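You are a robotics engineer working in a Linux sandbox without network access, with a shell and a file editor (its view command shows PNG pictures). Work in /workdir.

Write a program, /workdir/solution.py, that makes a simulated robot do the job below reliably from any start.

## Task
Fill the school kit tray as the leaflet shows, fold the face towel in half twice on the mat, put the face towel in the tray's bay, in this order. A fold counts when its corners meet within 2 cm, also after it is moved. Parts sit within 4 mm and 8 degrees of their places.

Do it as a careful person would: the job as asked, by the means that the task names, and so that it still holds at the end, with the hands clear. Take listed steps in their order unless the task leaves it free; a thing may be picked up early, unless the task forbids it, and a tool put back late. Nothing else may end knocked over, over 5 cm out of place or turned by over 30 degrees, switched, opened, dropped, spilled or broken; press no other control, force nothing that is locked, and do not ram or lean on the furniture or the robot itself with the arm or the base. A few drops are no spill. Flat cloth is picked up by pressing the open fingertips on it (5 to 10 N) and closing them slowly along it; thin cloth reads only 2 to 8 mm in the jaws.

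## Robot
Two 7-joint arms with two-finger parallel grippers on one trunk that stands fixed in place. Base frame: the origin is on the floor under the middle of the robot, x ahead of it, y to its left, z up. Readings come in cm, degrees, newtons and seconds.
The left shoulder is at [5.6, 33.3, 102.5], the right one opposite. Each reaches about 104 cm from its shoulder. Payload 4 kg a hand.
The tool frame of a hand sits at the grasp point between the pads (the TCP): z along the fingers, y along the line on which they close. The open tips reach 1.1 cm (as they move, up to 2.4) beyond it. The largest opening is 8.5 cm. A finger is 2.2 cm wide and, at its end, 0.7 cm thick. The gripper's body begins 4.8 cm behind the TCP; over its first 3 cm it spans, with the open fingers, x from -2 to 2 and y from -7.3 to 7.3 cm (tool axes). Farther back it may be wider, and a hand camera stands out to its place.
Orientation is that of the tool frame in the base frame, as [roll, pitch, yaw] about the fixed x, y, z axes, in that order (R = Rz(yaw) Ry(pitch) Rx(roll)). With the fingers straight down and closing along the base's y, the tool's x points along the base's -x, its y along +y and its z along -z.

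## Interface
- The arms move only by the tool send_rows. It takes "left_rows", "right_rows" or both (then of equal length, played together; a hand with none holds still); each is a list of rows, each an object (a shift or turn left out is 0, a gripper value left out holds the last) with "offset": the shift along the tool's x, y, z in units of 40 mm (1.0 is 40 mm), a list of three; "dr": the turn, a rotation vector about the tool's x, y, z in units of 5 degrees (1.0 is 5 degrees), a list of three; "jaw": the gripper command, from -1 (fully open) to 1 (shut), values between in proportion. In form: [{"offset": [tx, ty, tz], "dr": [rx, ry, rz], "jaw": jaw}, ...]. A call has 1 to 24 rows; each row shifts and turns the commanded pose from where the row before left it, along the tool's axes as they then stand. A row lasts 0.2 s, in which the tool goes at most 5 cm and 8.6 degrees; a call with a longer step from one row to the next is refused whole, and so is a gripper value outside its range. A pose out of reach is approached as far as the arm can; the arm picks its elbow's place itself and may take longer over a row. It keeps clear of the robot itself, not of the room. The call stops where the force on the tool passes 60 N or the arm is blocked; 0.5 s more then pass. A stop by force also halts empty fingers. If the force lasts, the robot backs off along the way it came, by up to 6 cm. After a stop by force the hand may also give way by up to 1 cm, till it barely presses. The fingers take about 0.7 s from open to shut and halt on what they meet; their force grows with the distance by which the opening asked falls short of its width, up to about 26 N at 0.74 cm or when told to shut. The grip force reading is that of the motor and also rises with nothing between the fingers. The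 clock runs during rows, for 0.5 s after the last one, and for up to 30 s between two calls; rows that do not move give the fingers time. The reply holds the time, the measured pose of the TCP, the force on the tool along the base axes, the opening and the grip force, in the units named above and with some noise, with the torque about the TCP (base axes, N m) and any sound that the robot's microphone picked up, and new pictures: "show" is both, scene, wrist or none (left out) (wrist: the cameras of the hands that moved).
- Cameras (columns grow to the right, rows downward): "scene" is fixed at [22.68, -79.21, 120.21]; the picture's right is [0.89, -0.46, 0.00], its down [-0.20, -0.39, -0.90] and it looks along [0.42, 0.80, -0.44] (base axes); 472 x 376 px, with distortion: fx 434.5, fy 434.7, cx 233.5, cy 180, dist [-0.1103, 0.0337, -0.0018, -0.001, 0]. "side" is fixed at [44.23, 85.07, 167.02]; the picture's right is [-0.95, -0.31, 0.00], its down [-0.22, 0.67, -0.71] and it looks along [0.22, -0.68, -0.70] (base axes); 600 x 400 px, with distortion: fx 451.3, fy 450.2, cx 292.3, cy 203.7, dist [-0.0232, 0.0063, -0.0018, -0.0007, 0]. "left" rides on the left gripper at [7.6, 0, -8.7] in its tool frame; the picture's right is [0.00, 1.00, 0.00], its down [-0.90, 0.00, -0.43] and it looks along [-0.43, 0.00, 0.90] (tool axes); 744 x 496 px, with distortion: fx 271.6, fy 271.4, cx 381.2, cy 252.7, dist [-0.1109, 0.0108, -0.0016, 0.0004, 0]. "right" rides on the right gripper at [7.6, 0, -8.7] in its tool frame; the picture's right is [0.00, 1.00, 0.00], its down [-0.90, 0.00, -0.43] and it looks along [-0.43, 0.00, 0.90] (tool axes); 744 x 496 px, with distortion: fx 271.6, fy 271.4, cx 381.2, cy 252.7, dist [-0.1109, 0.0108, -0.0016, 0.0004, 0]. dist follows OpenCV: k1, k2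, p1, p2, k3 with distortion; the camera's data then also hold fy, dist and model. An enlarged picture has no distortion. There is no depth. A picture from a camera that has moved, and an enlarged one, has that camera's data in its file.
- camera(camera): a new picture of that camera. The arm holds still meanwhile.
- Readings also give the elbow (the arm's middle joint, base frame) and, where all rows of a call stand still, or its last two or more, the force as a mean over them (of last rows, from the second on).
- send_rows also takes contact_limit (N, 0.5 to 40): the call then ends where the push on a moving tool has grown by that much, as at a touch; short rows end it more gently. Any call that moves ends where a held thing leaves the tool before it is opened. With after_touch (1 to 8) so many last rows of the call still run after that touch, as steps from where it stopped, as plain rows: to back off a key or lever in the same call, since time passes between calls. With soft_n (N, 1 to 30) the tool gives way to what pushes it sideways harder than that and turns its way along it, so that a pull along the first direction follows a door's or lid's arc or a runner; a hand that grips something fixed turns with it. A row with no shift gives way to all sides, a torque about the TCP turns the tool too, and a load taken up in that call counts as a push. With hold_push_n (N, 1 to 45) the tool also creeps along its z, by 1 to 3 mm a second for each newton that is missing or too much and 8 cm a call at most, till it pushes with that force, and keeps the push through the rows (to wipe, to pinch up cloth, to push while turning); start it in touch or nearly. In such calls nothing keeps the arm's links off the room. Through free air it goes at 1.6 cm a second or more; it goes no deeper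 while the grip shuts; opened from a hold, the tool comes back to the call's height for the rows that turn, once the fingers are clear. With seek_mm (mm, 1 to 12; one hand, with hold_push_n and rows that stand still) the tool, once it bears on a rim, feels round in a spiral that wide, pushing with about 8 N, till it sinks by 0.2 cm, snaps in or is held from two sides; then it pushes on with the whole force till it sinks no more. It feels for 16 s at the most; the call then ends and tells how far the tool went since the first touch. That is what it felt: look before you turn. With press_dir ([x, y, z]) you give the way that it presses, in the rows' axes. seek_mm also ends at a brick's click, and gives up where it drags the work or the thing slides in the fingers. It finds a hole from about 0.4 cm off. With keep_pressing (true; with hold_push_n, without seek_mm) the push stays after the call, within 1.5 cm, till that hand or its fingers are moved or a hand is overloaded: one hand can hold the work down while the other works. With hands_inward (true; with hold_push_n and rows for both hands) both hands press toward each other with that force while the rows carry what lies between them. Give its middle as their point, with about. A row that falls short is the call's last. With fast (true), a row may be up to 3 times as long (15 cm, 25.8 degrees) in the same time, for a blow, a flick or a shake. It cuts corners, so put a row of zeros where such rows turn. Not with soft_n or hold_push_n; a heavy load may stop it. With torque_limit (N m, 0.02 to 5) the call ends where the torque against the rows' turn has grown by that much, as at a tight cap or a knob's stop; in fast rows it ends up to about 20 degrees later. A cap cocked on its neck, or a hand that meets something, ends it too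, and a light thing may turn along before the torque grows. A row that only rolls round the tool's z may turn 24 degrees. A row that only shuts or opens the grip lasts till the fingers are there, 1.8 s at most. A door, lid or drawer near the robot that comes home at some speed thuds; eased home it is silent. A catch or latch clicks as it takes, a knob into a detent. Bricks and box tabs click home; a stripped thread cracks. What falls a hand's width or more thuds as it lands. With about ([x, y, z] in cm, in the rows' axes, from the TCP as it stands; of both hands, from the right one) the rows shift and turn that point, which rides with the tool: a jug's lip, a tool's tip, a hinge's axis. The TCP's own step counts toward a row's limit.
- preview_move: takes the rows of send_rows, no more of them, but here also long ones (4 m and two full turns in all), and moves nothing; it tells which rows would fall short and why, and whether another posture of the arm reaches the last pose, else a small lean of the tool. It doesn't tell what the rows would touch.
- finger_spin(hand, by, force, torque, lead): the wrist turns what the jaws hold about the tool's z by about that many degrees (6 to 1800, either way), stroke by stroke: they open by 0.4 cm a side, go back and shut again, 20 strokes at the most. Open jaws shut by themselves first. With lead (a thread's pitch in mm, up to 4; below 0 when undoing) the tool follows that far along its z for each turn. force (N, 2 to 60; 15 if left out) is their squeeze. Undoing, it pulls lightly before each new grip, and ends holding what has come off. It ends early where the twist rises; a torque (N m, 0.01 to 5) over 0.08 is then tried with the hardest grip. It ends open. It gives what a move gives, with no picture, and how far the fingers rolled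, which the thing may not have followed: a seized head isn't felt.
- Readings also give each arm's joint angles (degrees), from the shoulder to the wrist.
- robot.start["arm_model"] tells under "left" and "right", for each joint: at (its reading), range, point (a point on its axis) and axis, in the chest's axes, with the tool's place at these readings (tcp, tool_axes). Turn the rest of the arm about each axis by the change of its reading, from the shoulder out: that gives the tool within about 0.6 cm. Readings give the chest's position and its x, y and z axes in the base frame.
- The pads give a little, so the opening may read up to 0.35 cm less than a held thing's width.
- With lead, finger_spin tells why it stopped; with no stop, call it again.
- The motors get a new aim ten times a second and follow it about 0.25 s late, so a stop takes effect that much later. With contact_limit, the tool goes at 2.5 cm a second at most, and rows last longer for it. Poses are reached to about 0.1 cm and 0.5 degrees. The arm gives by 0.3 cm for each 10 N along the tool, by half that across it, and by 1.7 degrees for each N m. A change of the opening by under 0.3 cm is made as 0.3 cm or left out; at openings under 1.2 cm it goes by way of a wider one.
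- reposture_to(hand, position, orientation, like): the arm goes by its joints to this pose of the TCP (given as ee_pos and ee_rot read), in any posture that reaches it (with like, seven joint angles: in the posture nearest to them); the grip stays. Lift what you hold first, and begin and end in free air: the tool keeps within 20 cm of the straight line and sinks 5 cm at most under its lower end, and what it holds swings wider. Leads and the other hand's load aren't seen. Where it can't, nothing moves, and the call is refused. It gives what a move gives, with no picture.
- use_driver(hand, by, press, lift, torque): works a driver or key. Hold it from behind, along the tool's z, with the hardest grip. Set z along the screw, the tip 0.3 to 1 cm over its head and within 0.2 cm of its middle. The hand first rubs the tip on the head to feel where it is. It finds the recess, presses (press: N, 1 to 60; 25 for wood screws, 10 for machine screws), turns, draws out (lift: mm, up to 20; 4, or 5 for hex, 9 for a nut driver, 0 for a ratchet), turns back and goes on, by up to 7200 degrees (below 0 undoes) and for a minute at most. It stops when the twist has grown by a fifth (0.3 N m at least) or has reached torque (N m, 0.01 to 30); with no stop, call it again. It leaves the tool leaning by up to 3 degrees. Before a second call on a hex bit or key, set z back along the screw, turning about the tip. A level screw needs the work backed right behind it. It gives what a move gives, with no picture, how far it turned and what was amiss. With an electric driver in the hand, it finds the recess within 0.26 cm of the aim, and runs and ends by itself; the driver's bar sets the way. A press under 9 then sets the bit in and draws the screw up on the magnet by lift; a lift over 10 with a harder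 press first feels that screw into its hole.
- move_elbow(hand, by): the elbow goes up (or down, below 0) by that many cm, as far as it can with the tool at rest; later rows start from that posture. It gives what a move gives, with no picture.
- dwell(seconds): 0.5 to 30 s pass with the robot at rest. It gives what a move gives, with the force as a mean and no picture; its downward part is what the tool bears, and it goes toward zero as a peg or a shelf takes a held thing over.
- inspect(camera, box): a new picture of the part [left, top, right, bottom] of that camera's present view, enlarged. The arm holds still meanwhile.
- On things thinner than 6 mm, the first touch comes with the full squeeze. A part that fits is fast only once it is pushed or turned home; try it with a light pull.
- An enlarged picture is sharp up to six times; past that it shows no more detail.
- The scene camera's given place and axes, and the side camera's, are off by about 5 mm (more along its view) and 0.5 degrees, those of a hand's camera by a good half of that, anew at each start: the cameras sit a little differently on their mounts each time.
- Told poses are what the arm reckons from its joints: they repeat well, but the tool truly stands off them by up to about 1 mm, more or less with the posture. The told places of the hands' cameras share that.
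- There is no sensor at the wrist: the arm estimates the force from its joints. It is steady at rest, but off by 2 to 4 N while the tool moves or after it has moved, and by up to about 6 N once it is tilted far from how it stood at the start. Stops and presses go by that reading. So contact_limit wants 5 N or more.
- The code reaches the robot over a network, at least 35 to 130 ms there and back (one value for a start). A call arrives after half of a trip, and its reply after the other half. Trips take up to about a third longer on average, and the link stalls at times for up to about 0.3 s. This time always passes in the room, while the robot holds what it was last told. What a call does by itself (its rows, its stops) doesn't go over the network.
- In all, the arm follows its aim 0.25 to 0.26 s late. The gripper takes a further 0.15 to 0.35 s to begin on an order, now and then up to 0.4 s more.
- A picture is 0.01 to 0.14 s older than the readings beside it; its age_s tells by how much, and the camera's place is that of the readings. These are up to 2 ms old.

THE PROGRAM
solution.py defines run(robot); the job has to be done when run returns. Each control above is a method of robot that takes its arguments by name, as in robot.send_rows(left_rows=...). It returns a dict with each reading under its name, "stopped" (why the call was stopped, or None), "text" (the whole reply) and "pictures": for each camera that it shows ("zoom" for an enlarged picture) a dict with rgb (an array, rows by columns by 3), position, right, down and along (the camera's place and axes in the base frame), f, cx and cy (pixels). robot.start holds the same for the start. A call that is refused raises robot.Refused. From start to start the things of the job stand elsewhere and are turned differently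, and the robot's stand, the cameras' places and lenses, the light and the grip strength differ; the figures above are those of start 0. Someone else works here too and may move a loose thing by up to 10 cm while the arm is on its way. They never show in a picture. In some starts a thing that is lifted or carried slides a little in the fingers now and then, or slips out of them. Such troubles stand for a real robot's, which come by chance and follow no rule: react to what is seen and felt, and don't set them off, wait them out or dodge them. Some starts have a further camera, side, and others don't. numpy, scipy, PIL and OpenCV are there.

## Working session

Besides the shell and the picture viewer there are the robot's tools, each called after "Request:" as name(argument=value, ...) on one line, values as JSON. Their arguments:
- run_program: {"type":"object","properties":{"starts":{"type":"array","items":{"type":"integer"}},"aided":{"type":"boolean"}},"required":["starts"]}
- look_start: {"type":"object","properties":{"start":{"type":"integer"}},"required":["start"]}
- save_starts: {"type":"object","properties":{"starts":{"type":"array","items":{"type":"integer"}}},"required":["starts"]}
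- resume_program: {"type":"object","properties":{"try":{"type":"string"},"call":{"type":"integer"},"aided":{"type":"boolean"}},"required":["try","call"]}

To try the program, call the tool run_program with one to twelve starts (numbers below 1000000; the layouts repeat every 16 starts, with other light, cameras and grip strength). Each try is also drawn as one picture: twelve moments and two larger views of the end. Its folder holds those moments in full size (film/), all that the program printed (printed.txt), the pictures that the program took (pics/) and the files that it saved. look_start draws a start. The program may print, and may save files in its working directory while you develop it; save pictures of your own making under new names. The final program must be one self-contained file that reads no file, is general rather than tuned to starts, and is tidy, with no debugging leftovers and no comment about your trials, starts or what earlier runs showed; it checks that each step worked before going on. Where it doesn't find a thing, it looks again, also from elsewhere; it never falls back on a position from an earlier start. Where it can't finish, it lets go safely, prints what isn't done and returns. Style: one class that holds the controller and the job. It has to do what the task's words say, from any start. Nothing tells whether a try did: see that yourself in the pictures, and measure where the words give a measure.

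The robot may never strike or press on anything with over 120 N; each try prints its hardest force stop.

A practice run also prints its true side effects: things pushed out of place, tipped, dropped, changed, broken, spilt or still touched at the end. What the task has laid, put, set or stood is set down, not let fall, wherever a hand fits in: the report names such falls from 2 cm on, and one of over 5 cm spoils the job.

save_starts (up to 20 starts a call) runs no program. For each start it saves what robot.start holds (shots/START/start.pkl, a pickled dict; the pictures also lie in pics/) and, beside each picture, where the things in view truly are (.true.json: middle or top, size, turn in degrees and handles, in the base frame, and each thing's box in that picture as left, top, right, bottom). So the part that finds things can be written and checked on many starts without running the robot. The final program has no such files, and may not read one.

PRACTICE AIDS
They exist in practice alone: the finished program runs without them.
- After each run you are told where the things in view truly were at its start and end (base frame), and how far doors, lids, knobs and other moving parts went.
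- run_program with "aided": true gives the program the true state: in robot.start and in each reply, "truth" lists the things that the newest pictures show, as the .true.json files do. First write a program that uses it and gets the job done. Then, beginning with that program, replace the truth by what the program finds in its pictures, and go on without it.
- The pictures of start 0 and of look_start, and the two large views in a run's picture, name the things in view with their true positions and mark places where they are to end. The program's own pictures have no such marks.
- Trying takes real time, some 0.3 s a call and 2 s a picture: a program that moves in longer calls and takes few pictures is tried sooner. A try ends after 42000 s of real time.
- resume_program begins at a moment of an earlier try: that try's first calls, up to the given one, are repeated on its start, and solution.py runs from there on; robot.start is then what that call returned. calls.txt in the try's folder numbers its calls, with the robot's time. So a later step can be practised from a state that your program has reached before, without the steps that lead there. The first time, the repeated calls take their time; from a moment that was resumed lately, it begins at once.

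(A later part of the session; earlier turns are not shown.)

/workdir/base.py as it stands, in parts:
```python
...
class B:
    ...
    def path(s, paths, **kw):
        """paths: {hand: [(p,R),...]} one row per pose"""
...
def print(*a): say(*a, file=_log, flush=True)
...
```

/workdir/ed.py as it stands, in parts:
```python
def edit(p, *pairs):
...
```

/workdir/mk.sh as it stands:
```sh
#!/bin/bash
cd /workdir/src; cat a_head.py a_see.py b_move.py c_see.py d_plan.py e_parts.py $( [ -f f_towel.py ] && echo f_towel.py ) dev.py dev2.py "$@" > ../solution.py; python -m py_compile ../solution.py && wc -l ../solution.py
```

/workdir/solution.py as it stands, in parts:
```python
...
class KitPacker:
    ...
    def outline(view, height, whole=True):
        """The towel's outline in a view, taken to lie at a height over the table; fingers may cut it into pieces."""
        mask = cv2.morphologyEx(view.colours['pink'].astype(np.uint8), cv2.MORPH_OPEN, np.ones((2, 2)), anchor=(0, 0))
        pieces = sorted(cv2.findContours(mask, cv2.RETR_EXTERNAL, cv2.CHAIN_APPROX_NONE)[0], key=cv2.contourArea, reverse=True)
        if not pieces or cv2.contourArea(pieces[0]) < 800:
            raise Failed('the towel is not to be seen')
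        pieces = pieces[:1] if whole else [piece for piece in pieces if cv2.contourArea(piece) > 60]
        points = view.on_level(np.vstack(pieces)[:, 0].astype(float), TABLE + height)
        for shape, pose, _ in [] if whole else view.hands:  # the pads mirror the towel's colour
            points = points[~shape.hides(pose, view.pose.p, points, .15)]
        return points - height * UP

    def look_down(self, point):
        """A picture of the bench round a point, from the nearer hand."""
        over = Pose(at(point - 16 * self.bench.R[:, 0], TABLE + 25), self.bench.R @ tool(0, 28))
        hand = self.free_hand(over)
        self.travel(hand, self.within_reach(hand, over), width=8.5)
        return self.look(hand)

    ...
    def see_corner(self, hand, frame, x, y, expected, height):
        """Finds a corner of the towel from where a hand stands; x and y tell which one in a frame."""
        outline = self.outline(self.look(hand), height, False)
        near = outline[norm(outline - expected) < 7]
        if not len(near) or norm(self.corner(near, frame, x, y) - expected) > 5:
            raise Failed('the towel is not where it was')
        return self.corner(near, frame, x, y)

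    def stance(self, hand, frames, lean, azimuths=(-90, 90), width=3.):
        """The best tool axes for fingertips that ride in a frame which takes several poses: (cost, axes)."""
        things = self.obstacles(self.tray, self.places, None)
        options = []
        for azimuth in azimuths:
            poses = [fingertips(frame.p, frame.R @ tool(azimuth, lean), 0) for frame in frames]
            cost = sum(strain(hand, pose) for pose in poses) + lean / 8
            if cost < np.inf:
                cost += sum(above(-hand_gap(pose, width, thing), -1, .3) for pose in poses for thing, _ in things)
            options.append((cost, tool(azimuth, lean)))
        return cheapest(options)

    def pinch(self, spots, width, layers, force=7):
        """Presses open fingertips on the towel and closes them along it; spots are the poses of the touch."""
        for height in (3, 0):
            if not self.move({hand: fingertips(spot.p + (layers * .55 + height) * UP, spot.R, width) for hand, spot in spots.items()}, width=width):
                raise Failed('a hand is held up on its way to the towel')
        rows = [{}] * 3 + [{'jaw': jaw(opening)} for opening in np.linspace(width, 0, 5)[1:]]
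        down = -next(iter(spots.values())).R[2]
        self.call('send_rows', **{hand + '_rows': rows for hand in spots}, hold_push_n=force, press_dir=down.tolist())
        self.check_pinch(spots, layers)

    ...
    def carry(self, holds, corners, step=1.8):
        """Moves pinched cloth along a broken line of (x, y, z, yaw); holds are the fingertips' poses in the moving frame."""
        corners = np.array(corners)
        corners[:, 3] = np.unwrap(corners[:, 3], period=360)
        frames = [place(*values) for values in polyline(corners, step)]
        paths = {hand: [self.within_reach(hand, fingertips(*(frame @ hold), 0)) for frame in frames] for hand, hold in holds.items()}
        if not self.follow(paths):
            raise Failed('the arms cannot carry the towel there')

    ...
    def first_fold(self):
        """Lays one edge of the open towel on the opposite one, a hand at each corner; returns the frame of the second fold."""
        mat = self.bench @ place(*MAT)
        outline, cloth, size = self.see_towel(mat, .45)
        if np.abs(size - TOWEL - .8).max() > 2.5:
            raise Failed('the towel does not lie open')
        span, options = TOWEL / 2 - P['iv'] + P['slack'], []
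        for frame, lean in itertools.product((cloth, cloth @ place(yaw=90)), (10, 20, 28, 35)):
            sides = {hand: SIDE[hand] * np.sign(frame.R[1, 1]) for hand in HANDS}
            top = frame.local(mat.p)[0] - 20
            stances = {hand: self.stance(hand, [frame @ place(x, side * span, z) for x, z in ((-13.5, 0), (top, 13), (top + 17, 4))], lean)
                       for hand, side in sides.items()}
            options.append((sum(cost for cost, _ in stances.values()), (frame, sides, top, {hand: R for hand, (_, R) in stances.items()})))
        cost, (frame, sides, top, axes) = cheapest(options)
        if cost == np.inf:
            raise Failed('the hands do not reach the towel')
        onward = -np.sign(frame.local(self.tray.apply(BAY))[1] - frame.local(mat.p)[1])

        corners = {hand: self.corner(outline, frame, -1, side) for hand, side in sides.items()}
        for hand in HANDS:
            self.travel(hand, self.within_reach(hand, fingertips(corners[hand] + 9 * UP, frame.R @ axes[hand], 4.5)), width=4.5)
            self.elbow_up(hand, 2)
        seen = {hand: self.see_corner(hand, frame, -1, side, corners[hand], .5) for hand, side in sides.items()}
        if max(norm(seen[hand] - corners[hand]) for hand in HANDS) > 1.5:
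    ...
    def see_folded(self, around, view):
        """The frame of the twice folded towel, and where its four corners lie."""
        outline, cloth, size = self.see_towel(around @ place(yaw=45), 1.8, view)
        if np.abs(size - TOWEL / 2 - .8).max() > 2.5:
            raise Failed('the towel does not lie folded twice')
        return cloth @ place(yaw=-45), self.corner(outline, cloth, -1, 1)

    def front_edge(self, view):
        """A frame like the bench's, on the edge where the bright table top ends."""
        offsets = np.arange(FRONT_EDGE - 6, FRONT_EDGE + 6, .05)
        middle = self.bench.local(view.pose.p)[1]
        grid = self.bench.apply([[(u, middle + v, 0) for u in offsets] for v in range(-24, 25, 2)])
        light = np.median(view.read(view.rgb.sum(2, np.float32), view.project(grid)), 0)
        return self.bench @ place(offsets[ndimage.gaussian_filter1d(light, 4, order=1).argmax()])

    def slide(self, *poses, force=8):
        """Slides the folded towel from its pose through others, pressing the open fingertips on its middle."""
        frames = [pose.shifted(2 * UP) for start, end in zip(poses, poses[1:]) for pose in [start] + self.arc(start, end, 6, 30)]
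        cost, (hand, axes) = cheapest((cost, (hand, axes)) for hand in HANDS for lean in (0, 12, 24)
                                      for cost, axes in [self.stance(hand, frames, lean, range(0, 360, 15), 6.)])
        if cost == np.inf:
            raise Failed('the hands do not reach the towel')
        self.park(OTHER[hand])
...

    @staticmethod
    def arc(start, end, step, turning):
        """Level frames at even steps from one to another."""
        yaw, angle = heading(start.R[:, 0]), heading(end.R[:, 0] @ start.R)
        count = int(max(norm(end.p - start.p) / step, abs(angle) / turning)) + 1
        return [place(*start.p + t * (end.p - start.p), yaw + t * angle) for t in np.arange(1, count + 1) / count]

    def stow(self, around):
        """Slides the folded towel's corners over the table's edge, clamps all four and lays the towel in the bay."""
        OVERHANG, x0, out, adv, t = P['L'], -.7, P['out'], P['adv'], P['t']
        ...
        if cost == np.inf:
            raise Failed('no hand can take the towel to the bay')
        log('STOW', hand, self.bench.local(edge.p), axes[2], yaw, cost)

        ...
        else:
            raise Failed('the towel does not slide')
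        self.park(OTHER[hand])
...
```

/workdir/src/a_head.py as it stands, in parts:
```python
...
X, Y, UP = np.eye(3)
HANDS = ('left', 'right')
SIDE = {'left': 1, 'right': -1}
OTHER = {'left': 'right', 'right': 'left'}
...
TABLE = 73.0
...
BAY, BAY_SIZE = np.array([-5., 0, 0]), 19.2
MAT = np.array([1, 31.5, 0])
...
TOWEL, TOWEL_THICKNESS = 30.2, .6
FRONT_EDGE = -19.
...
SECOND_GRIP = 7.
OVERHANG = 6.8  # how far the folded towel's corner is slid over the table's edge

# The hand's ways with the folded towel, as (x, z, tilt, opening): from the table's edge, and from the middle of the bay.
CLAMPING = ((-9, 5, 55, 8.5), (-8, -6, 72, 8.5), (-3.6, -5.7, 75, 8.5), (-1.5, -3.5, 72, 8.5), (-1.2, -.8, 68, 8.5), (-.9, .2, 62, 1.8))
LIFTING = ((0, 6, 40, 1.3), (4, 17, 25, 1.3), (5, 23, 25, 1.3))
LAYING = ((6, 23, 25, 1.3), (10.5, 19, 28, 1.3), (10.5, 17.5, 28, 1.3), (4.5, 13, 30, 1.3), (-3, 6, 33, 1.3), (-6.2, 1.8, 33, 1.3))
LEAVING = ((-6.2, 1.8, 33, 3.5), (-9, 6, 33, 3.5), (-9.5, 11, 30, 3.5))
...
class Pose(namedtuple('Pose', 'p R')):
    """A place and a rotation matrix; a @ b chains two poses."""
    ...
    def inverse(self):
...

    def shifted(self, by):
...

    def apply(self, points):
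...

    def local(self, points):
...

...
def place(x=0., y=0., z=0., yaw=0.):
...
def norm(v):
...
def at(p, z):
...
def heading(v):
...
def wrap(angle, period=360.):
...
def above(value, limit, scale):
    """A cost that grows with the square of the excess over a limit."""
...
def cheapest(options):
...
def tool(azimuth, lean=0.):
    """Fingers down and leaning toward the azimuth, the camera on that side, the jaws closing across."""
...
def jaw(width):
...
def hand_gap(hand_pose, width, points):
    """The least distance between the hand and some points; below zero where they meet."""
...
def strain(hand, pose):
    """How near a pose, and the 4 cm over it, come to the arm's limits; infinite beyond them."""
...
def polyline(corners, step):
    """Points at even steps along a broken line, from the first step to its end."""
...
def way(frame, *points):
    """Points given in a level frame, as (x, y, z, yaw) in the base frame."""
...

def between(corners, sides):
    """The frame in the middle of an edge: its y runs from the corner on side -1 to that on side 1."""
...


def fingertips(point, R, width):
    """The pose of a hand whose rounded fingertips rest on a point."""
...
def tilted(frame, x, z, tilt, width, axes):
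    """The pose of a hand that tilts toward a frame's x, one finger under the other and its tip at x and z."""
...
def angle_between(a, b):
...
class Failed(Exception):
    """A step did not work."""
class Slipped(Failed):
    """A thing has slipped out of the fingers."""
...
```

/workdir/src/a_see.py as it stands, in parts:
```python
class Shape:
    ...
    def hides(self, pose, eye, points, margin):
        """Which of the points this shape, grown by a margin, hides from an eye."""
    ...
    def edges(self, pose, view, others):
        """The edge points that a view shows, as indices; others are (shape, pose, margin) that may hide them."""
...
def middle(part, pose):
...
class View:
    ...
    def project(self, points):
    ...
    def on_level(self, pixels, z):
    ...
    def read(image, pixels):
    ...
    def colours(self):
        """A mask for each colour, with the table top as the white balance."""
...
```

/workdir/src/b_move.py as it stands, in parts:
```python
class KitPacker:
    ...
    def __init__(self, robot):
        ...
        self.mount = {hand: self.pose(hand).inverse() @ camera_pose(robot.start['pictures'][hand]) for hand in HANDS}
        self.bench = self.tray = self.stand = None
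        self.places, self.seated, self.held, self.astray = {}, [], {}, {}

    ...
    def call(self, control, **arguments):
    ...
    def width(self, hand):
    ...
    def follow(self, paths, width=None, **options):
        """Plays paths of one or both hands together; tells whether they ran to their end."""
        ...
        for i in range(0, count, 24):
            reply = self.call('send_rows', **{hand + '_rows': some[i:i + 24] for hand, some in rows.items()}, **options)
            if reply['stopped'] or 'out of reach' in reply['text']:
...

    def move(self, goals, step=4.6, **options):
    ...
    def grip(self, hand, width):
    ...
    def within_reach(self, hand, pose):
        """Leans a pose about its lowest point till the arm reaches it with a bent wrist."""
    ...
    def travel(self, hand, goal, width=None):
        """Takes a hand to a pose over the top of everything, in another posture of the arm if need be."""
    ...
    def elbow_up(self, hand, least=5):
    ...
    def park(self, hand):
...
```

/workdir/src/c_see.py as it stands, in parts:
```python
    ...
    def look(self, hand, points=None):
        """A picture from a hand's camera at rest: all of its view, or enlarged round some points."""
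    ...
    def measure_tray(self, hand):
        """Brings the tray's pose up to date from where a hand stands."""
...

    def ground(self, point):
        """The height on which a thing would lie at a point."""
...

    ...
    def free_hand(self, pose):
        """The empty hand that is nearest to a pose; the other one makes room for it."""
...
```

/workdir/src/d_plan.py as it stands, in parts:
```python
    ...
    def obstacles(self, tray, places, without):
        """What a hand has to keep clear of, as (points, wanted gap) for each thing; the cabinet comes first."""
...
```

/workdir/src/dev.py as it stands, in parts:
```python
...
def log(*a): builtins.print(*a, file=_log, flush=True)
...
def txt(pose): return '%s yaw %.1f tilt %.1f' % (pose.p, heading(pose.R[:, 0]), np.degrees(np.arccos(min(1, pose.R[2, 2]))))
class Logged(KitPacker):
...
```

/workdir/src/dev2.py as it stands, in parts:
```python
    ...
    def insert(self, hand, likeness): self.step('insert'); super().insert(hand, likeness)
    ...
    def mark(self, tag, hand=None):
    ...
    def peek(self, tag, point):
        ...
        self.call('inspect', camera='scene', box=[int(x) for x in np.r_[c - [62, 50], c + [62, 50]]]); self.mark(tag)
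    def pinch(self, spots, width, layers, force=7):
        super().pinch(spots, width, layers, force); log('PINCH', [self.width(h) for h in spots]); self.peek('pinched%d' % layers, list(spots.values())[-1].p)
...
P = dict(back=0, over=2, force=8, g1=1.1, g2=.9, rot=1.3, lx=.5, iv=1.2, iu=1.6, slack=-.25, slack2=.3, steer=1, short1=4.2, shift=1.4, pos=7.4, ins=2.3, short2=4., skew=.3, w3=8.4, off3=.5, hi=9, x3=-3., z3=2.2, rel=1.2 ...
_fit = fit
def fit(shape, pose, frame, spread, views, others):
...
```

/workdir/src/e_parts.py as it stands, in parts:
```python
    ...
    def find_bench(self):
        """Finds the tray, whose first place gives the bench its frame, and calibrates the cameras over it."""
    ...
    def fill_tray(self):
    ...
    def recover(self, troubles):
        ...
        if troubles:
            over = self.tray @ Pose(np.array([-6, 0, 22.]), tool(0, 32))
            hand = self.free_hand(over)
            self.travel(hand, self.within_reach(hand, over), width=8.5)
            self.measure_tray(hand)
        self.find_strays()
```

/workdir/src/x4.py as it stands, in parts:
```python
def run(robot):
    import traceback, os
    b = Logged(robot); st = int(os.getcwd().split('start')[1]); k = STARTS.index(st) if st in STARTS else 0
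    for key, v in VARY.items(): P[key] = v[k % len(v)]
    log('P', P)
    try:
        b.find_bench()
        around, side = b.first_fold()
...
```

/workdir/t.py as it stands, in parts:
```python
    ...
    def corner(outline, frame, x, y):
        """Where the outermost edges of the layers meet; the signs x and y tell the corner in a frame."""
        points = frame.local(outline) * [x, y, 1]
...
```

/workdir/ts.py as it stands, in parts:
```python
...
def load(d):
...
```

View /workdir/v/m.png

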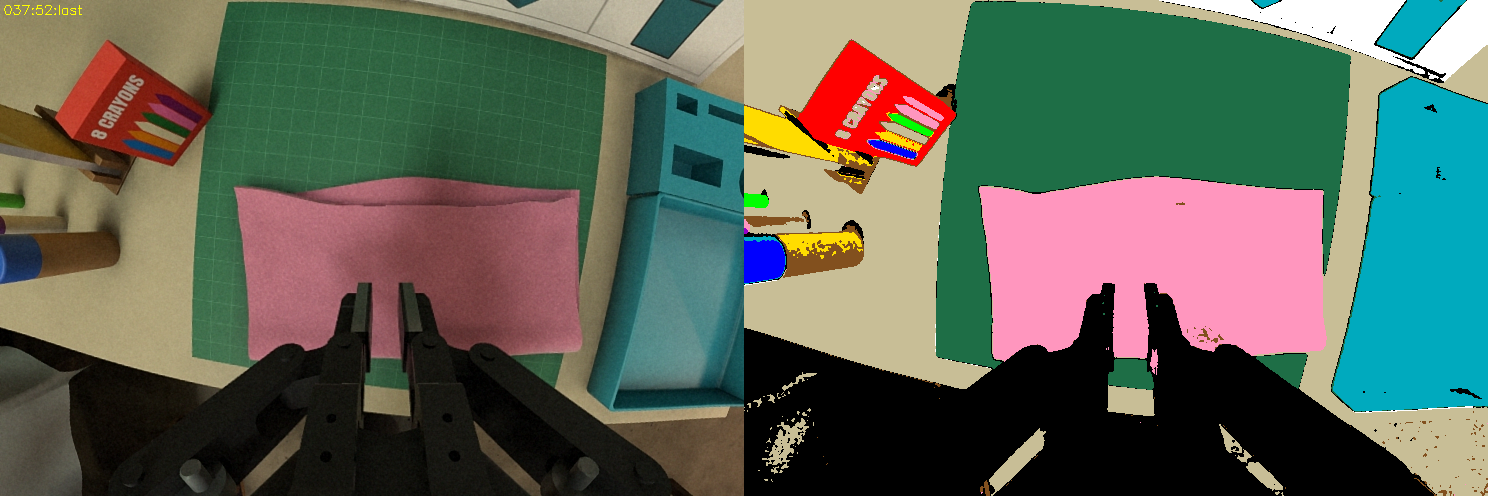

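```bash
cd /workdir; cp src/f_towel.py v/f_towel_037.py; cat > src/f_towel.py <<'E'

    # ------------------------------------------------------------------ folding the towel

    @staticmethod
    def patches(view, height):
        """The outlines of the patches of towel in a view, the largest first, taken to lie at a height over the table."""
        mask = cv2.morphologyEx(view.colours['pink'].astype(np.uint8), cv2.MORPH_OPEN, np.ones((2, 2)), anchor=(0, 0))
        pieces = sorted(cv2.findContours(mask, cv2.RETR_EXTERNAL, cv2.CHAIN_APPROX_NONE)[0], key=cv2.contourArea, reverse=True)
        if not pieces or cv2.contourArea(pieces[0]) < 800:
            raise Failed('the towel is not to be seen')
        return [view.on_level(piece[:, 0].astype(float), TABLE + height) - height * UP for piece in pieces if cv2.contourArea(piece) > 60]

    def look_down(self, point):
        """A picture of the bench round a point, from the nearer hand."""
        over = Pose(at(point - 16 * self.bench.R[:, 0], TABLE + 25), self.bench.R @ tool(0, 28))
        hand = self.free_hand(over)
        self.travel(hand, self.within_reach(hand, over), width=8.5)
        return self.look(hand)

    def see_towel(self, around, height, size, state):
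        """Finds the towel, turned nearly as `around`, and makes sure that it has the size of a state: (view, outline, pose)."""
        point = around.p
        for aside in (0, 6 * Y, -6 * Y):
            view = self.look_down(point + aside)
            outline = self.patches(view, height)[0]
            (x, y), _, angle = cv2.minAreaRect(outline[:, :2].astype(np.float32))
            cloth = place(x, y, TABLE, heading(around.R[:, 0]) + wrap(angle - heading(around.R[:, 0]), 90))
            if np.abs(np.ptp(cloth.local(outline), axis=0)[:2] - size).max() < 2.5:
                return view, outline, cloth
            point = cloth.p
        raise Failed('the towel does not lie ' + state)

    def see_halved(self, around):
        return self.see_towel(around, 1., (TOWEL + 1.2, TOWEL / 2 + .6), 'folded in half')[1:]

    def see_folded(self, around):
        """A view of the twice folded towel, its frame (x from the four corners across it) and where those corners lie."""
        view, outline, cloth = self.see_towel(around @ place(yaw=45), 1.8, TOWEL / 2 + .8, 'folded twice')
        return view, cloth @ place(yaw=-45), self.corner(outline, cloth, -1, 1)

    @staticmethod
    def corner(outline, frame, x, y):
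        """Where the outermost edges of the layers meet; the signs x and y tell the corner in a frame."""
        points = frame.local(outline) * [x, y, 1]
        near = points[norm(points - points[points[:, :2].sum(1).argmax()]) < 2.8]
        return frame.apply(near.max(0) * [x, y, 1])

    def see_corner(self, hand, frame, x, y, expected, height, tolerance):
        """Finds a corner of the towel from where a hand stands; x and y tell which one in a frame."""
        view = self.look(hand)
        near = np.vstack([np.zeros((0, 3))] + [patch for patch in self.patches(view, height) if norm(patch - expected).min() < 3.5])
        for shape, pose, _ in view.hands:  # the pads mirror the towel's colour
            near = near[~shape.hides(pose, view.pose.p, near + height * UP, .15)]
        near = near[norm(near - expected) < 7]
        if not len(near) or norm(self.corner(near, frame, x, y) - expected) > tolerance:
            raise Failed('the towel is not where it was')
        return self.corner(near, frame, x, y)

    def stance(self, hand, frames, lean, azimuths=(-90, 90), width=3.):
        """The best tool axes for fingertips that ride in a frame which takes several poses: (cost, axes)."""
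        things = self.obstacles(self.tray, self.places, None)
        options = []
        for azimuth in azimuths:
            poses = [fingertips(frame.p, frame.R @ tool(azimuth, lean), 0) for frame in frames]
            cost = sum(strain(hand, pose) for pose in poses) + lean / 8
            if cost < np.inf:
                cost += sum(above(-hand_gap(pose, width, thing), -1, .3) for pose in poses for thing, _ in things)
            options.append((cost, tool(azimuth, lean)))
        return cheapest(options)

    def pinch(self, spots, layers):
        """Presses open fingertips on the towel and closes them along it; spots are the poses of the touch."""
        for height in (3, 0):
            goals = {hand: fingertips(spot.p + (layers * .55 + height) * UP, spot.R, PINCH) for hand, spot in spots.items()}
            if not self.move(goals, width=PINCH):
                raise Failed('a hand is held up on its way to the towel')
        rows = [{}] * 3 + [{'jaw': jaw(opening)} for opening in np.linspace(PINCH, 0, 5)[1:]]
        down = -next(iter(spots.values())).R[2]
        self.on_cloth = list(spots)
        self.call('send_rows', **{hand + '_rows': rows for hand in spots}, hold_push_n=7, press_dir=down.tolist())
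        self.check_layers(layers)

    def check_layers(self, layers):
        if min(map(self.width, self.on_cloth)) < LEAST_WIDTH[layers]:
            raise Slipped('not all layers of the towel are in the fingers')

    def carry(self, holds, corners, step=1.8):
        """Moves pinched cloth along a broken line of (x, y, z, yaw); holds are the fingertips' poses in the moving frame."""
        corners = np.array(corners)
        corners[:, 3] = np.unwrap(corners[:, 3], period=360)
        frames = [place(*values) for values in polyline(corners, step)]
        paths = {hand: [self.within_reach(hand, fingertips(*(frame @ hold), 0)) for frame in frames] for hand, hold in holds.items()}
        if not self.follow(paths):
            raise Failed('the arms cannot carry the towel there')

    @contextlib.contextmanager
    def lifted(self, holds, corners, layers):
        """Lifts pinched cloth along a broken line, and lays it back as it was if that or the look that follows fails."""
        gone = 2
        try:
            self.carry(holds, corners[:2])
            self.check_layers(layers)
            gone = len(corners)
            self.carry(holds, corners[1:])
            self.check_layers(layers)
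            yield
        except Failed:
            back = place(*corners[0]) @ place(-1.5, 0, .8)
            self.carry(holds, corners[1:gone][::-1] + way(back, (0, 0, 0)))
            raise

    def release(self, width):
        hands, self.on_cloth = self.on_cloth, []
        self.call('send_rows', **{hand + '_rows': [{'jaw': jaw(width)}] for hand in hands})
        self.move({hand: self.within_reach(hand, self.pose(hand).shifted(5 * UP)) for hand in hands}, 1.4)

    def plan_first_fold(self, cloth, span):
        """Chooses the edge to lift: the fold's frame, each hand's side in it, how far the edge is drawn, and the tools' axes."""
        options = []
        for frame, lean in itertools.product((cloth, cloth @ place(yaw=90)), (10, 20, 28, 35)):
            sides = {hand: SIDE[hand] * np.sign(frame.R[1, 1]) for hand in HANDS}
            top = frame.local(self.bench.apply(MAT))[0] - 20
            stances = {hand: self.stance(hand, [frame @ place(x, side * span, z) for x, z in ((-13.5, 0), (top, 13), (top + 17, 4))], lean)
                       for hand, side in sides.items()}
            options.append((sum(cost for cost, _ in stances.values()), (frame, sides, top, {hand: R for hand, (_, R) in stances.items()})))
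        cost, plan = cheapest(options)
        if cost == np.inf:
            raise Failed('the hands do not reach the towel')
        return plan

    def first_fold(self):
        """Lays one edge of the open towel on the opposite one, a hand at each corner.

        Returns the halved towel's frame, whose x is the way of the second fold, and the side of its open edges.
        """
        mat, inset = self.bench @ place(*MAT), np.array([1.6, 1.2, 0])
        span = TOWEL / 2 - inset[1] - .25
        _, outline, cloth = self.see_towel(mat, .45, TOWEL + .8, 'open')
        frame, sides, top, axes = self.plan_first_fold(cloth, span)
        onward = -np.sign(frame.local(self.tray.apply(BAY))[1] - frame.local(mat.p)[1])
        corners = {hand: self.corner(outline, frame, -1, side) for hand, side in sides.items()}
        for hand in HANDS:
            self.travel(hand, self.within_reach(hand, fingertips(corners[hand] + 9 * UP, frame.R @ axes[hand], PINCH)), width=PINCH)
            self.elbow_up(hand, 2)
        corners = {hand: self.see_corner(hand, frame, -1, side, corners[hand], .5, 1.5) for hand, side in sides.items()}
        edge = between(corners, sides)
        self.pinch({hand: Pose(corners[hand] + edge.R @ (inset * [1, -side, 0]), edge.R @ axes[hand]) for hand, side in sides.items()}, 1)

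        frame = Pose(frame.p, edge.R)
        start = frame.local(edge.p) + inset[0] * X
        aside = start[1] + np.clip(frame.local(mat.apply(-1.5 * Y))[1] - start[1], -2, 2)
        rise = way(frame, start + .2 * UP, start + [-1, 0, 5], (top, aside, 13), (top + 5, aside, 13), (top + 9, aside, 10))
        with self.lifted({hand: Pose(side * span * Y, axes[hand]) for hand, side in sides.items()}, rise, 1):
            end = between({hand: self.see_corner(hand, frame, 1, side, frame.apply([top + 21, aside + side * TOWEL / 2, 0]), .6, 5)
                           for hand, side in sides.items()}, sides)
        gathered = top + 20.3 - frame.local(end.p)[0]  # the more cloth the jaws have gathered, the farther it unrolls
        lead = 1.05 * onward + .3  # the inner layer gains on the outer one in the second fold, so it starts behind
        end = end @ place(-4.2 - 1.1 * gathered, lead, 0, -1.3 * onward)
        slack = {hand: Pose(side * (span - .3) * Y, axes[hand]) for hand, side in sides.items()}
        self.carry(slack, rise[-1:] + way(end, (-4, 0, 6.5), (-1.5, 0, 4), (0, 0, 1.5)), 1.4)
        self.release(3.)
        self.move({hand: self.within_reach(hand, self.pose(hand).shifted([0, 5 * SIDE[hand], 6])) for hand in HANDS})
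        return end @ place(-3.5, 0, 0, 90 * onward), -onward

    def second_fold(self, around, open_side):
        """Lays one end of the halved towel on the other, holding the middle of that end; returns the folded towel's frame."""
        outline, frame = self.see_halved(around)
        across = -open_side * 7.4
        start, end = (self.corner(outline, frame, x, open_side) for x in (-1, 1))
        points = [start + frame.R @ [2, across, 0], frame.p + 12 * UP, end + frame.R @ [-4, across, 3]]
        cost, (hand, axes) = cheapest((cost, (hand, axes)) for hand in HANDS for lean in (20, 28, 35)
                                      for cost, axes in [self.stance(hand, [Pose(point, frame.R) for point in points], lean)])
        if cost == np.inf:
            raise Failed('the hands do not reach the towel')
        self.park(OTHER[hand])
        self.travel(hand, self.within_reach(hand, fingertips(points[0] + frame.R @ [15, 0, 10], frame.R @ axes, 0)), width=1.3)
        before = self.see_corner(hand, frame, 1, open_side, end, 1.1, 2)
        self.move({hand: self.within_reach(hand, fingertips(points[0] + 10 * UP, frame.R @ axes, PINCH))}, width=PINCH)
        spot = Pose(self.see_corner(hand, frame, -1, open_side, start, .6, 2), frame.R) @ place(2.6, across)
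        holds = {hand: Pose(np.zeros(3), axes)}
        self.pinch({hand: spot @ holds[hand]}, 2)

        rise = way(spot, (0, 0, .5), (.5, 0, 5), (6, 0, 10.5), (12, 0, 12), (15, 0, 10))
        with self.lifted(holds, rise, 2):
            end = Pose(self.see_corner(hand, frame, 1, open_side, end, 1.1, 5), frame.R)
        gathered = end.local(before)[0]
        end = end @ place(-2.95 - .9 * gathered, across + .55 * open_side)
        self.carry(holds, rise[-1:] + way(end, (-3.5, 0, 7), (-1.2, 0, 4.5), (0, 0, 2.5)), 1.4)
        self.release(3.5)
        return end @ place(-4, 0, 0, 180 + 45 * open_side)

    # ------------------------------------------------------------------ putting the towel in the bay

    def front_edge(self, view):
        """A frame like the bench's, on the edge where the bright table top ends."""
        offsets = np.arange(FRONT_EDGE - 6, FRONT_EDGE + 6, .05)
        centre = self.bench.local(view.pose.p)[1]
        grid = self.bench.apply([[(u, centre + v, 0) for u in offsets] for v in range(-24, 25, 2)])
        light = np.median(view.read(view.rgb.sum(2, np.float32), view.project(grid)), 0)
        return self.bench @ place(offsets[ndimage.gaussian_filter1d(light, 4, order=1).argmax()])

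    def slide(self, *poses):
        """Slides the folded towel from its pose through others, pressing the open fingertips on its middle."""
        frames = [pose.shifted(2 * UP) for start, end in zip(poses, poses[1:]) for pose in [start] + arc(start, end, 6, 30)]
        cost, (hand, axes) = cheapest((cost, (hand, axes)) for hand in HANDS for lean in (0, 12, 24)
                                      for cost, axes in [self.stance(hand, frames, lean, range(0, 360, 15), 6.)])
        if cost == np.inf:
            raise Failed('the hands do not reach the towel')
        self.park(OTHER[hand])
        self.travel(hand, self.within_reach(hand, fingertips(poses[0].p + 6 * UP, poses[0].R @ axes, 6)), width=6)
        self.move({hand: fingertips(poses[0].p + 2.2 * UP, poses[0].R @ axes, 6)}, 2.)
        for start, end in zip(poses, poses[1:]):
            held = start.inverse() @ self.pose(hand)
            rows = [{}] * 3 + self.rows(hand, [frame @ held for frame in arc(start, end, 1.5, 7.5)])
            self.call('send_rows', **{hand + '_rows': rows[:24]}, hold_push_n=8, press_dir=(-axes[2]).tolist())
        with contextlib.suppress(Slipped):  # cloth that bulges between the fingers counts as held
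            self.move({hand: self.pose(hand).shifted(2 * UP)}, 1., width=6.5)
        self.rise(hand, 4, 2.)

    def plan_stowing(self, edge):
        """Chooses the hand, the spot on the table's edge, the tool's axes, and the frame in the bay to lay the towel along."""
        options = []
        for hand, v, side, lean, yaw in itertools.product(HANDS, (24, 29, 34), (-90, 90), (-30, -20, -10, 0, 10), (-45, 45)):
            spot, axes, bay = edge @ place(0, v), tool(side, lean), self.tray @ place(*BAY, yaw)
            cost = np.mean([strain(hand, tilted(frame, x, z, min(tilt, 55), width, axes))
                            for frame, keys in ((spot, CLAMPING + LIFTING), (bay, LAYING + LEAVING)) for x, z, tilt, width in keys])
            options.append((cost + (lean / 40) ** 2, (hand, spot, axes, bay)))
        cost, plan = cheapest(options)
        if cost == np.inf:
            raise Failed('no hand can take the towel to the bay')
        return plan

    def overhang(self, cloth, corner, spot):
        """Slides the folded towel till its four corners stand out over the table's edge; returns the spot where they do."""
        for _ in range(4):
            beyond, aside, _ = spot.local(corner)
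            if abs(beyond + OVERHANG) < .8 and abs(aside) < 4 and angle_between(cloth, spot) < 12:
                return spot @ place(0, aside)
            goal = spot @ place(norm(cloth.p - corner) - OVERHANG)
            self.slide(cloth, *[Pose((goal @ place(6)).p, cloth.R)] * int(goal.local(cloth.p)[0] > 8), goal)
            _, cloth, corner = self.see_folded(goal)
            self.folded = cloth
        raise Failed('the towel does not slide')

    def stow(self):
        """Clamps all four corners of the folded towel at the table's edge, and lays the towel in the bay."""
        self.check_tray()
        view, cloth, corner = self.see_folded(self.folded)
        hand, spot, axes, bay = self.plan_stowing(self.front_edge(view))
        spot = self.overhang(cloth, corner, spot)
        clamping, lifting, laying, leaving = ([tilted(frame, *key, axes) for key in keys]
                                              for frame, keys in ((spot, CLAMPING), (spot, LIFTING), (bay, LAYING), (bay, LEAVING)))
        self.park(OTHER[hand])
        self.travel(hand, clamping[0], width=8.5)
        try:
            self.sweep(hand, clamping[1:-1], 1.3)
            self.sweep(hand, clamping[-1:], 1.2, width=CLAMPING[-1][3])
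            self.grip(hand, 0)
            self.on_cloth = [hand]
            self.check_layers(4)
        except Failed:
            self.on_cloth = []
            self.sweep(hand, [clamping[-2], clamping[1], clamping[0]], 1.3, width=8.5)
            raise
        self.sweep(hand, lifting + laying[:1], 2.)
        self.check_layers(1)
        self.sweep(hand, laying[1:], 1.3)
        self.on_cloth = []
        self.sweep(hand, leaving[:1], .5, width=LEAVING[0][3])
        self.sweep(hand, leaving[1:], 1.3)
        self.folded = bay

    def check_bay(self):
        _, cloth, _ = self.see_folded(self.folded)
        if np.abs(self.tray.local(cloth.p) - BAY).max() > (BAY_SIZE - TOWEL / 2) / 2 + .5:
            raise Failed('the towel does not lie within the bay')

    # ------------------------------------------------------------------ the job

    def put_towel_down(self):
        """Lowers the hands that hold the towel to the bench, and opens them."""
        if self.on_cloth:
            with contextlib.suppress(Failed):
                self.move({hand: Pose(at(self.pose(hand).p, min(self.pose(hand).p[2], TABLE + 5)), self.pose(hand).R)
                           for hand in self.on_cloth}, contact_limit=8)
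            self.release(3.5)

    def persist(self, step, *arguments):
        """Runs a step with the towel; after a failure the hands let go, and the step begins anew with a fresh look."""
        for _ in range(3):
            with contextlib.suppress(Failed):
                return step(*arguments)
            self.put_towel_down()
        return step(*arguments)

    def clear_up(self):
        """Lets go of everything, leaves the tray where it stood and takes the hands away."""
        steps = [self.put_towel_down, self.empty_hands] + [functools.partial(self.park, hand) for hand in HANDS]
        if self.bench and norm(self.tray.p - self.bench.p) > 4:
            steps.insert(2, functools.partial(self.shift_tray, self.bench))
        for step in steps:
            with contextlib.suppress(Failed, self.robot.Refused):
                step()

    def work(self):
        to_do = ['fill the tray', 'fold the towel', 'put the towel in the bay']
        try:
            self.find_bench()
            self.fill_tray()
            to_do.pop(0)
            self.folded = self.persist(self.second_fold, *self.persist(self.first_fold))
            self.see_folded(self.folded)
            to_do.pop(0)
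            self.persist(self.stow)
            self.check_bay()
        except (Failed, self.robot.Refused) as trouble:
            print('Not done: %s (%s).' % ('; '.join(to_do), trouble))
        else:
            print('Done: the tray is filled, and the towel lies folded in its bay.')
        self.clear_up()
E
python - <<'E'
import sys; sys.path.insert(0,'/workdir')
from ed import *
edit('a_head.py',
("OVERHANG = 6.8  # how far the folded towel's corner is slid over the table's edge","PINCH = 4.5  # the opening of the jaws as they are pressed on cloth\nLEAST_WIDTH = {1: .15, 2: .49, 4: .85}  # what the jaws read with so many layers of towel in them\nOVERHANG = 4.4  # how far the folded towel's corners are slid over the table's edge"),
("CLAMPING = ((-9, 5, 55, 8.5), (-8, -6, 72, 8.5), (-3.6, -5.7, 75, 8.5), (-1.5, -3.5, 72, 8.5), (-1.2, -.8, 68, 8.5), (-.9, .2, 62, 1.8))",
 "CLAMPING = ((-9, 5, 55, 8.5), (-8, -4.8, 72, 8.5), (-.7, -4.8, 75, 8.5), (-.8, -3.8, 75, 8.5), (-1.4, -.9, 75, 8.5), (-1.1, -.2, 70, 1.8))"),
("def between(corners, sides):",'''def arc(start, end, step, turning):
    """Level frames at even steps from one to another."""
    yaw, angle = heading(start.R[:, 0]), heading(end.R[:, 0] @ start.R)
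    count = int(max(norm(end.p - start.p) / step, abs(angle) / turning)) + 1
    return [place(*start.p + t * (end.p - start.p), yaw + t * angle) for t in np.arange(1, count + 1) / count]


def between(corners, sides):'''))
edit('b_move.py',("        self.bench = self.tray = self.stand = None\n        self.places, self.seated, self.held, self.astray = {}, [], {}, {}",
"        self.bench = self.tray = self.stand = self.folded = None\n        self.places, self.seated, self.held, self.astray, self.on_cloth = {}, [], {}, {}, []"))
edit('c_see.py',("    def ground(self, point):",'''    def check_tray(self):
        over = self.tray @ Pose(np.array([-6, 0, 22.]), tool(0, 32))
        hand = self.free_hand(over)
        self.travel(hand, self.within_reach(hand, over), width=8.5)
        self.measure_tray(hand)

    def ground(self, point):'''))
edit('e_parts.py',('''            over = self.tray @ Pose(np.array([-6, 0, 22.]), tool(0, 32))
            hand = self.free_hand(over)
            self.travel(hand, self.within_reach(hand, over), width=8.5)
            self.measure_tray(hand)
''','''            self.check_tray()
'''))
s=open('/workdir/src/dev2.py').read()
i=s.index("    def pinch(self"); j=s.index("_fit = fit")
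s=s[:i]+'''    def pinch(self, spots, layers):
        try: super().pinch(spots, layers)
        finally: log('PINCH', [self.width(h) for h in spots]); self.peek('pinched%d' % layers, list(spots.values())[-1].p)
    def release(self, width):
        self.peek('down%d' % len(self.on_cloth), self.pose(self.on_cloth[-1]).p); super().release(width)
    def check_layers(self, layers):
        log('CLAMP' if layers == 4 else 'LAYERS', *[self.width(h) for h in self.on_cloth])
        if layers == 4: self.peek('clamped', self.pose(self.on_cloth[0]).p)
        super().check_layers(layers)
    def sweep(self, hand, poses, step, **k):
        if step == .5: self.peek('laid', self.pose(hand).p)
        if len(poses) == len(LAYING) - 1 and self.on_cloth:
            super().sweep(hand, poses[:2], step, **k); self.peek('hanging', self.pose(hand).p - 10 * UP); poses = poses[2:]
        super().sweep(hand, poses, step, **k)
    def see_towel(self, around, height, size, state):
        self.step('see towel'); r = super().see_towel(around, height, size, state); log('   cloth', txt(r[2]), np.ptp(r[2].local(r[1]), axis=0)[:2]); self.mark('seen%.1f' % height); return r
    def see_corner(self, hand, frame, x, y, expected, height, tol):
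        self.tag = 'corner'; r = super().see_corner(hand, frame, x, y, expected, height, tol); t = self.known.get('face towel')
        if t:
            d = (r - np.array(t['own_corners'])) @ frame.R; log('   CORNER', hand, x, y, 'vs expected', (r - expected) @ frame.R, 'vs truth', *[(i, d[i, :2]) for i in range(4) if norm(d[i, :2]) < 4])
        return r
    def plan_stowing(self, edge):
        r = super().plan_stowing(edge); log('STOW', r[0], self.bench.local(r[1].p), r[2][2], heading(r[3].R[:, 0] @ self.tray.R)); return r
    def overhang(self, cloth, corner, spot):
        r = super().overhang(cloth, corner, spot); log('SLID', spot.local(r.p)); return r
    def put_towel_down(self):
        import sys, traceback
        if self.tag != 'end': log('TROUBLE', getattr(self, 'last', None)); print('[towel: %s]' % getattr(self, 'last', None), end=' ')
        super().put_towel_down()
    def clear_up(self): self.step('end'); super().clear_up()
    def check_bay(self):
        try: super().check_bay()
        finally:
            t = self.known.get('face towel'); log('INBAY', t and self.tray.local(t['centre']) - BAY); self.peek('final', self.tray.p)
def _noted(name):
    def f(self, *a):
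        try: return getattr(KitPacker, name)(self, *a)
        except Failed as e:
            import traceback; self.last = e; log(traceback.format_exc()); raise
    setattr(Logged, name, f)
for _n in ('first_fold', 'second_fold', 'stow', 'put_in', 'fill_tray'): _noted(_n)
P = {}
'''+s[j:]
open('/workdir/src/dev2.py','w').write(s)
open('/workdir/src/x0.py','w').write('''def run(robot):
    import traceback
    b = Logged(robot); log('P', P)
    try: b.work()
    except Exception as e:
        log(traceback.format_exc()); print('CRASH', repr(e))
''')
E
./mk.sh x0.py; cat ts.py; python - <<'E'
import pickle,json,glob
f=glob.glob('/workdir/shots/*/*.true.json')[:1] or glob.glob('/workdir/shots/*/pics/*.true.json')[:1]
d=json.load(open(f[0])); print([t for t in (d if isinstance(d,list) else d.get('things',d)) if 'towel' in str(t)][:1])
E
```

```text
1822 ../solution.py
import sys,re,glob,numpy as np,ast
np.set_printoptions(suppress=True,precision=1,formatter={'float':lambda x:'%4.1f'%x})
def u(v): return v/np.linalg.norm(v)
def spread(c): return np.linalg.norm(c[:,None,:2]-c[None,:,:2],axis=2).max()
def load(d):
    L=open(d+'/log.txt').read().split('\n')
    P=next((eval(l[2:]) for l in L if l.startswith('P ')),{})
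    T=[(m[1],np.array(ast.literal_eval(m[2]))) for l in L for m in [re.match(r'TOWEL (\S+) (\[\[.*\]\])',l)] if m]
    C0=next((C for t,C in T if t=='seen0.5'),None); C1=next((C for t,C in T if t=='seen1.0'),None)
    later=[(t,C) for t,C in T if t in('seen1.8','final','folded')]
    if C0 is None or C1 is None or not later: return L,P,T,None
    edges=[(i,(i+1)%4) for i in range(4) if np.linalg.norm(C1[i]-C1[(i+1)%4])>20]
    mv=max(edges,key=lambda e:C1[list(e),2].sum()); rest=[k for k in range(4) if k not in mv]
    C2=later[0][1]; m2=np.linalg.norm(C2-C1,axis=1)
    t0,t1=sorted(mv,key=lambda k:m2[k]); b3,b2=sorted(rest,key=lambda k:m2[k])
    ex=u((C1[b3]-C1[b2])[:2]); ey=np.array([-ex[1],ex[0]]); ey*=np.sign(ey@(C0[b3]-C0[t0])[:2]); R=np.c_[ex,ey]
    return L,P,T,(C0,C1,later,[t0,t1,b2,b3],R)
def dirs(args): return [d for a in args if a[0].isdigit() for d in sorted(glob.glob('runs/%s_*'%a),key=lambda s:int(s.split('start')[1]))]
if __name__=='__main__':
  keys=[a for a in sys.argv[1:] if not a[0].isdigit()]
  for d in dirs(sys.argv[1:]):
    try: L,P,T,r=load(d)
    except FileNotFoundError: continue
    st=int(d.split('start')[1])
    out='%s %3d L%-2d %s'%(d[5:8],st,st%16,' '.join('%s=%-4g'%(k,P.get(k,np.nan)) for k in keys))
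    if r:
        C0,C1,later,(t0,t1,b2,b3),R=r; C2=later[0][1]
        c=C1[:,:2]@R; out+=' f1 0%s 1-2%s'%(c[t0]-c[b3],c[t1]-c[b2])
        c=C2[:,:2]@R; out+=' | mv%4.1f 0%s 1%s 2%s %.1f'%((c[b3]-C1[b3,:2]@R)[0],c[t0]-c[b3],c[t1]-c[b3],c[b2]-c[b3],spread(C2))
        out+=' | '+' '.join('%.1f'%spread(C) for t,C in later[1:])
        W=[(m[1],float(m[2])) for l in L for m in [re.match(r'\d+ t\d+ send 7 (\w) .* w (\S+) ',l)] if m and float(m[2])<2.4]
        out+=' w '+' '.join('%s%.2f'%w for w in W[:3])+(' c1 is R' if C1[t1,1]<C1[t0,1] else ' c1 is L')
    print(out, *[l[:60] for l in open(d+'/printed.txt').read().split('\n') if l.startswith('ERROR') and not r])
[{'name': 'face towel', 'centre': [72.0, -6.9, 73.3], 'corners': [[58.3, 10.6, 73.3], [54.7, -19.4, 73.4], [84.8, -23.7, 73.3], [88.4, 6.3, 73.6]], 'top_z': 73.6, 'own_corners': [[58.3, 10.6, 73.3], [54.7, -19.4, 73.4], [84.8, -23.7, 73.3], [88.4, 6.3, 73.6]], 'lies_open': 1.0, 'box': [244, 169, 374, 256]}]
```

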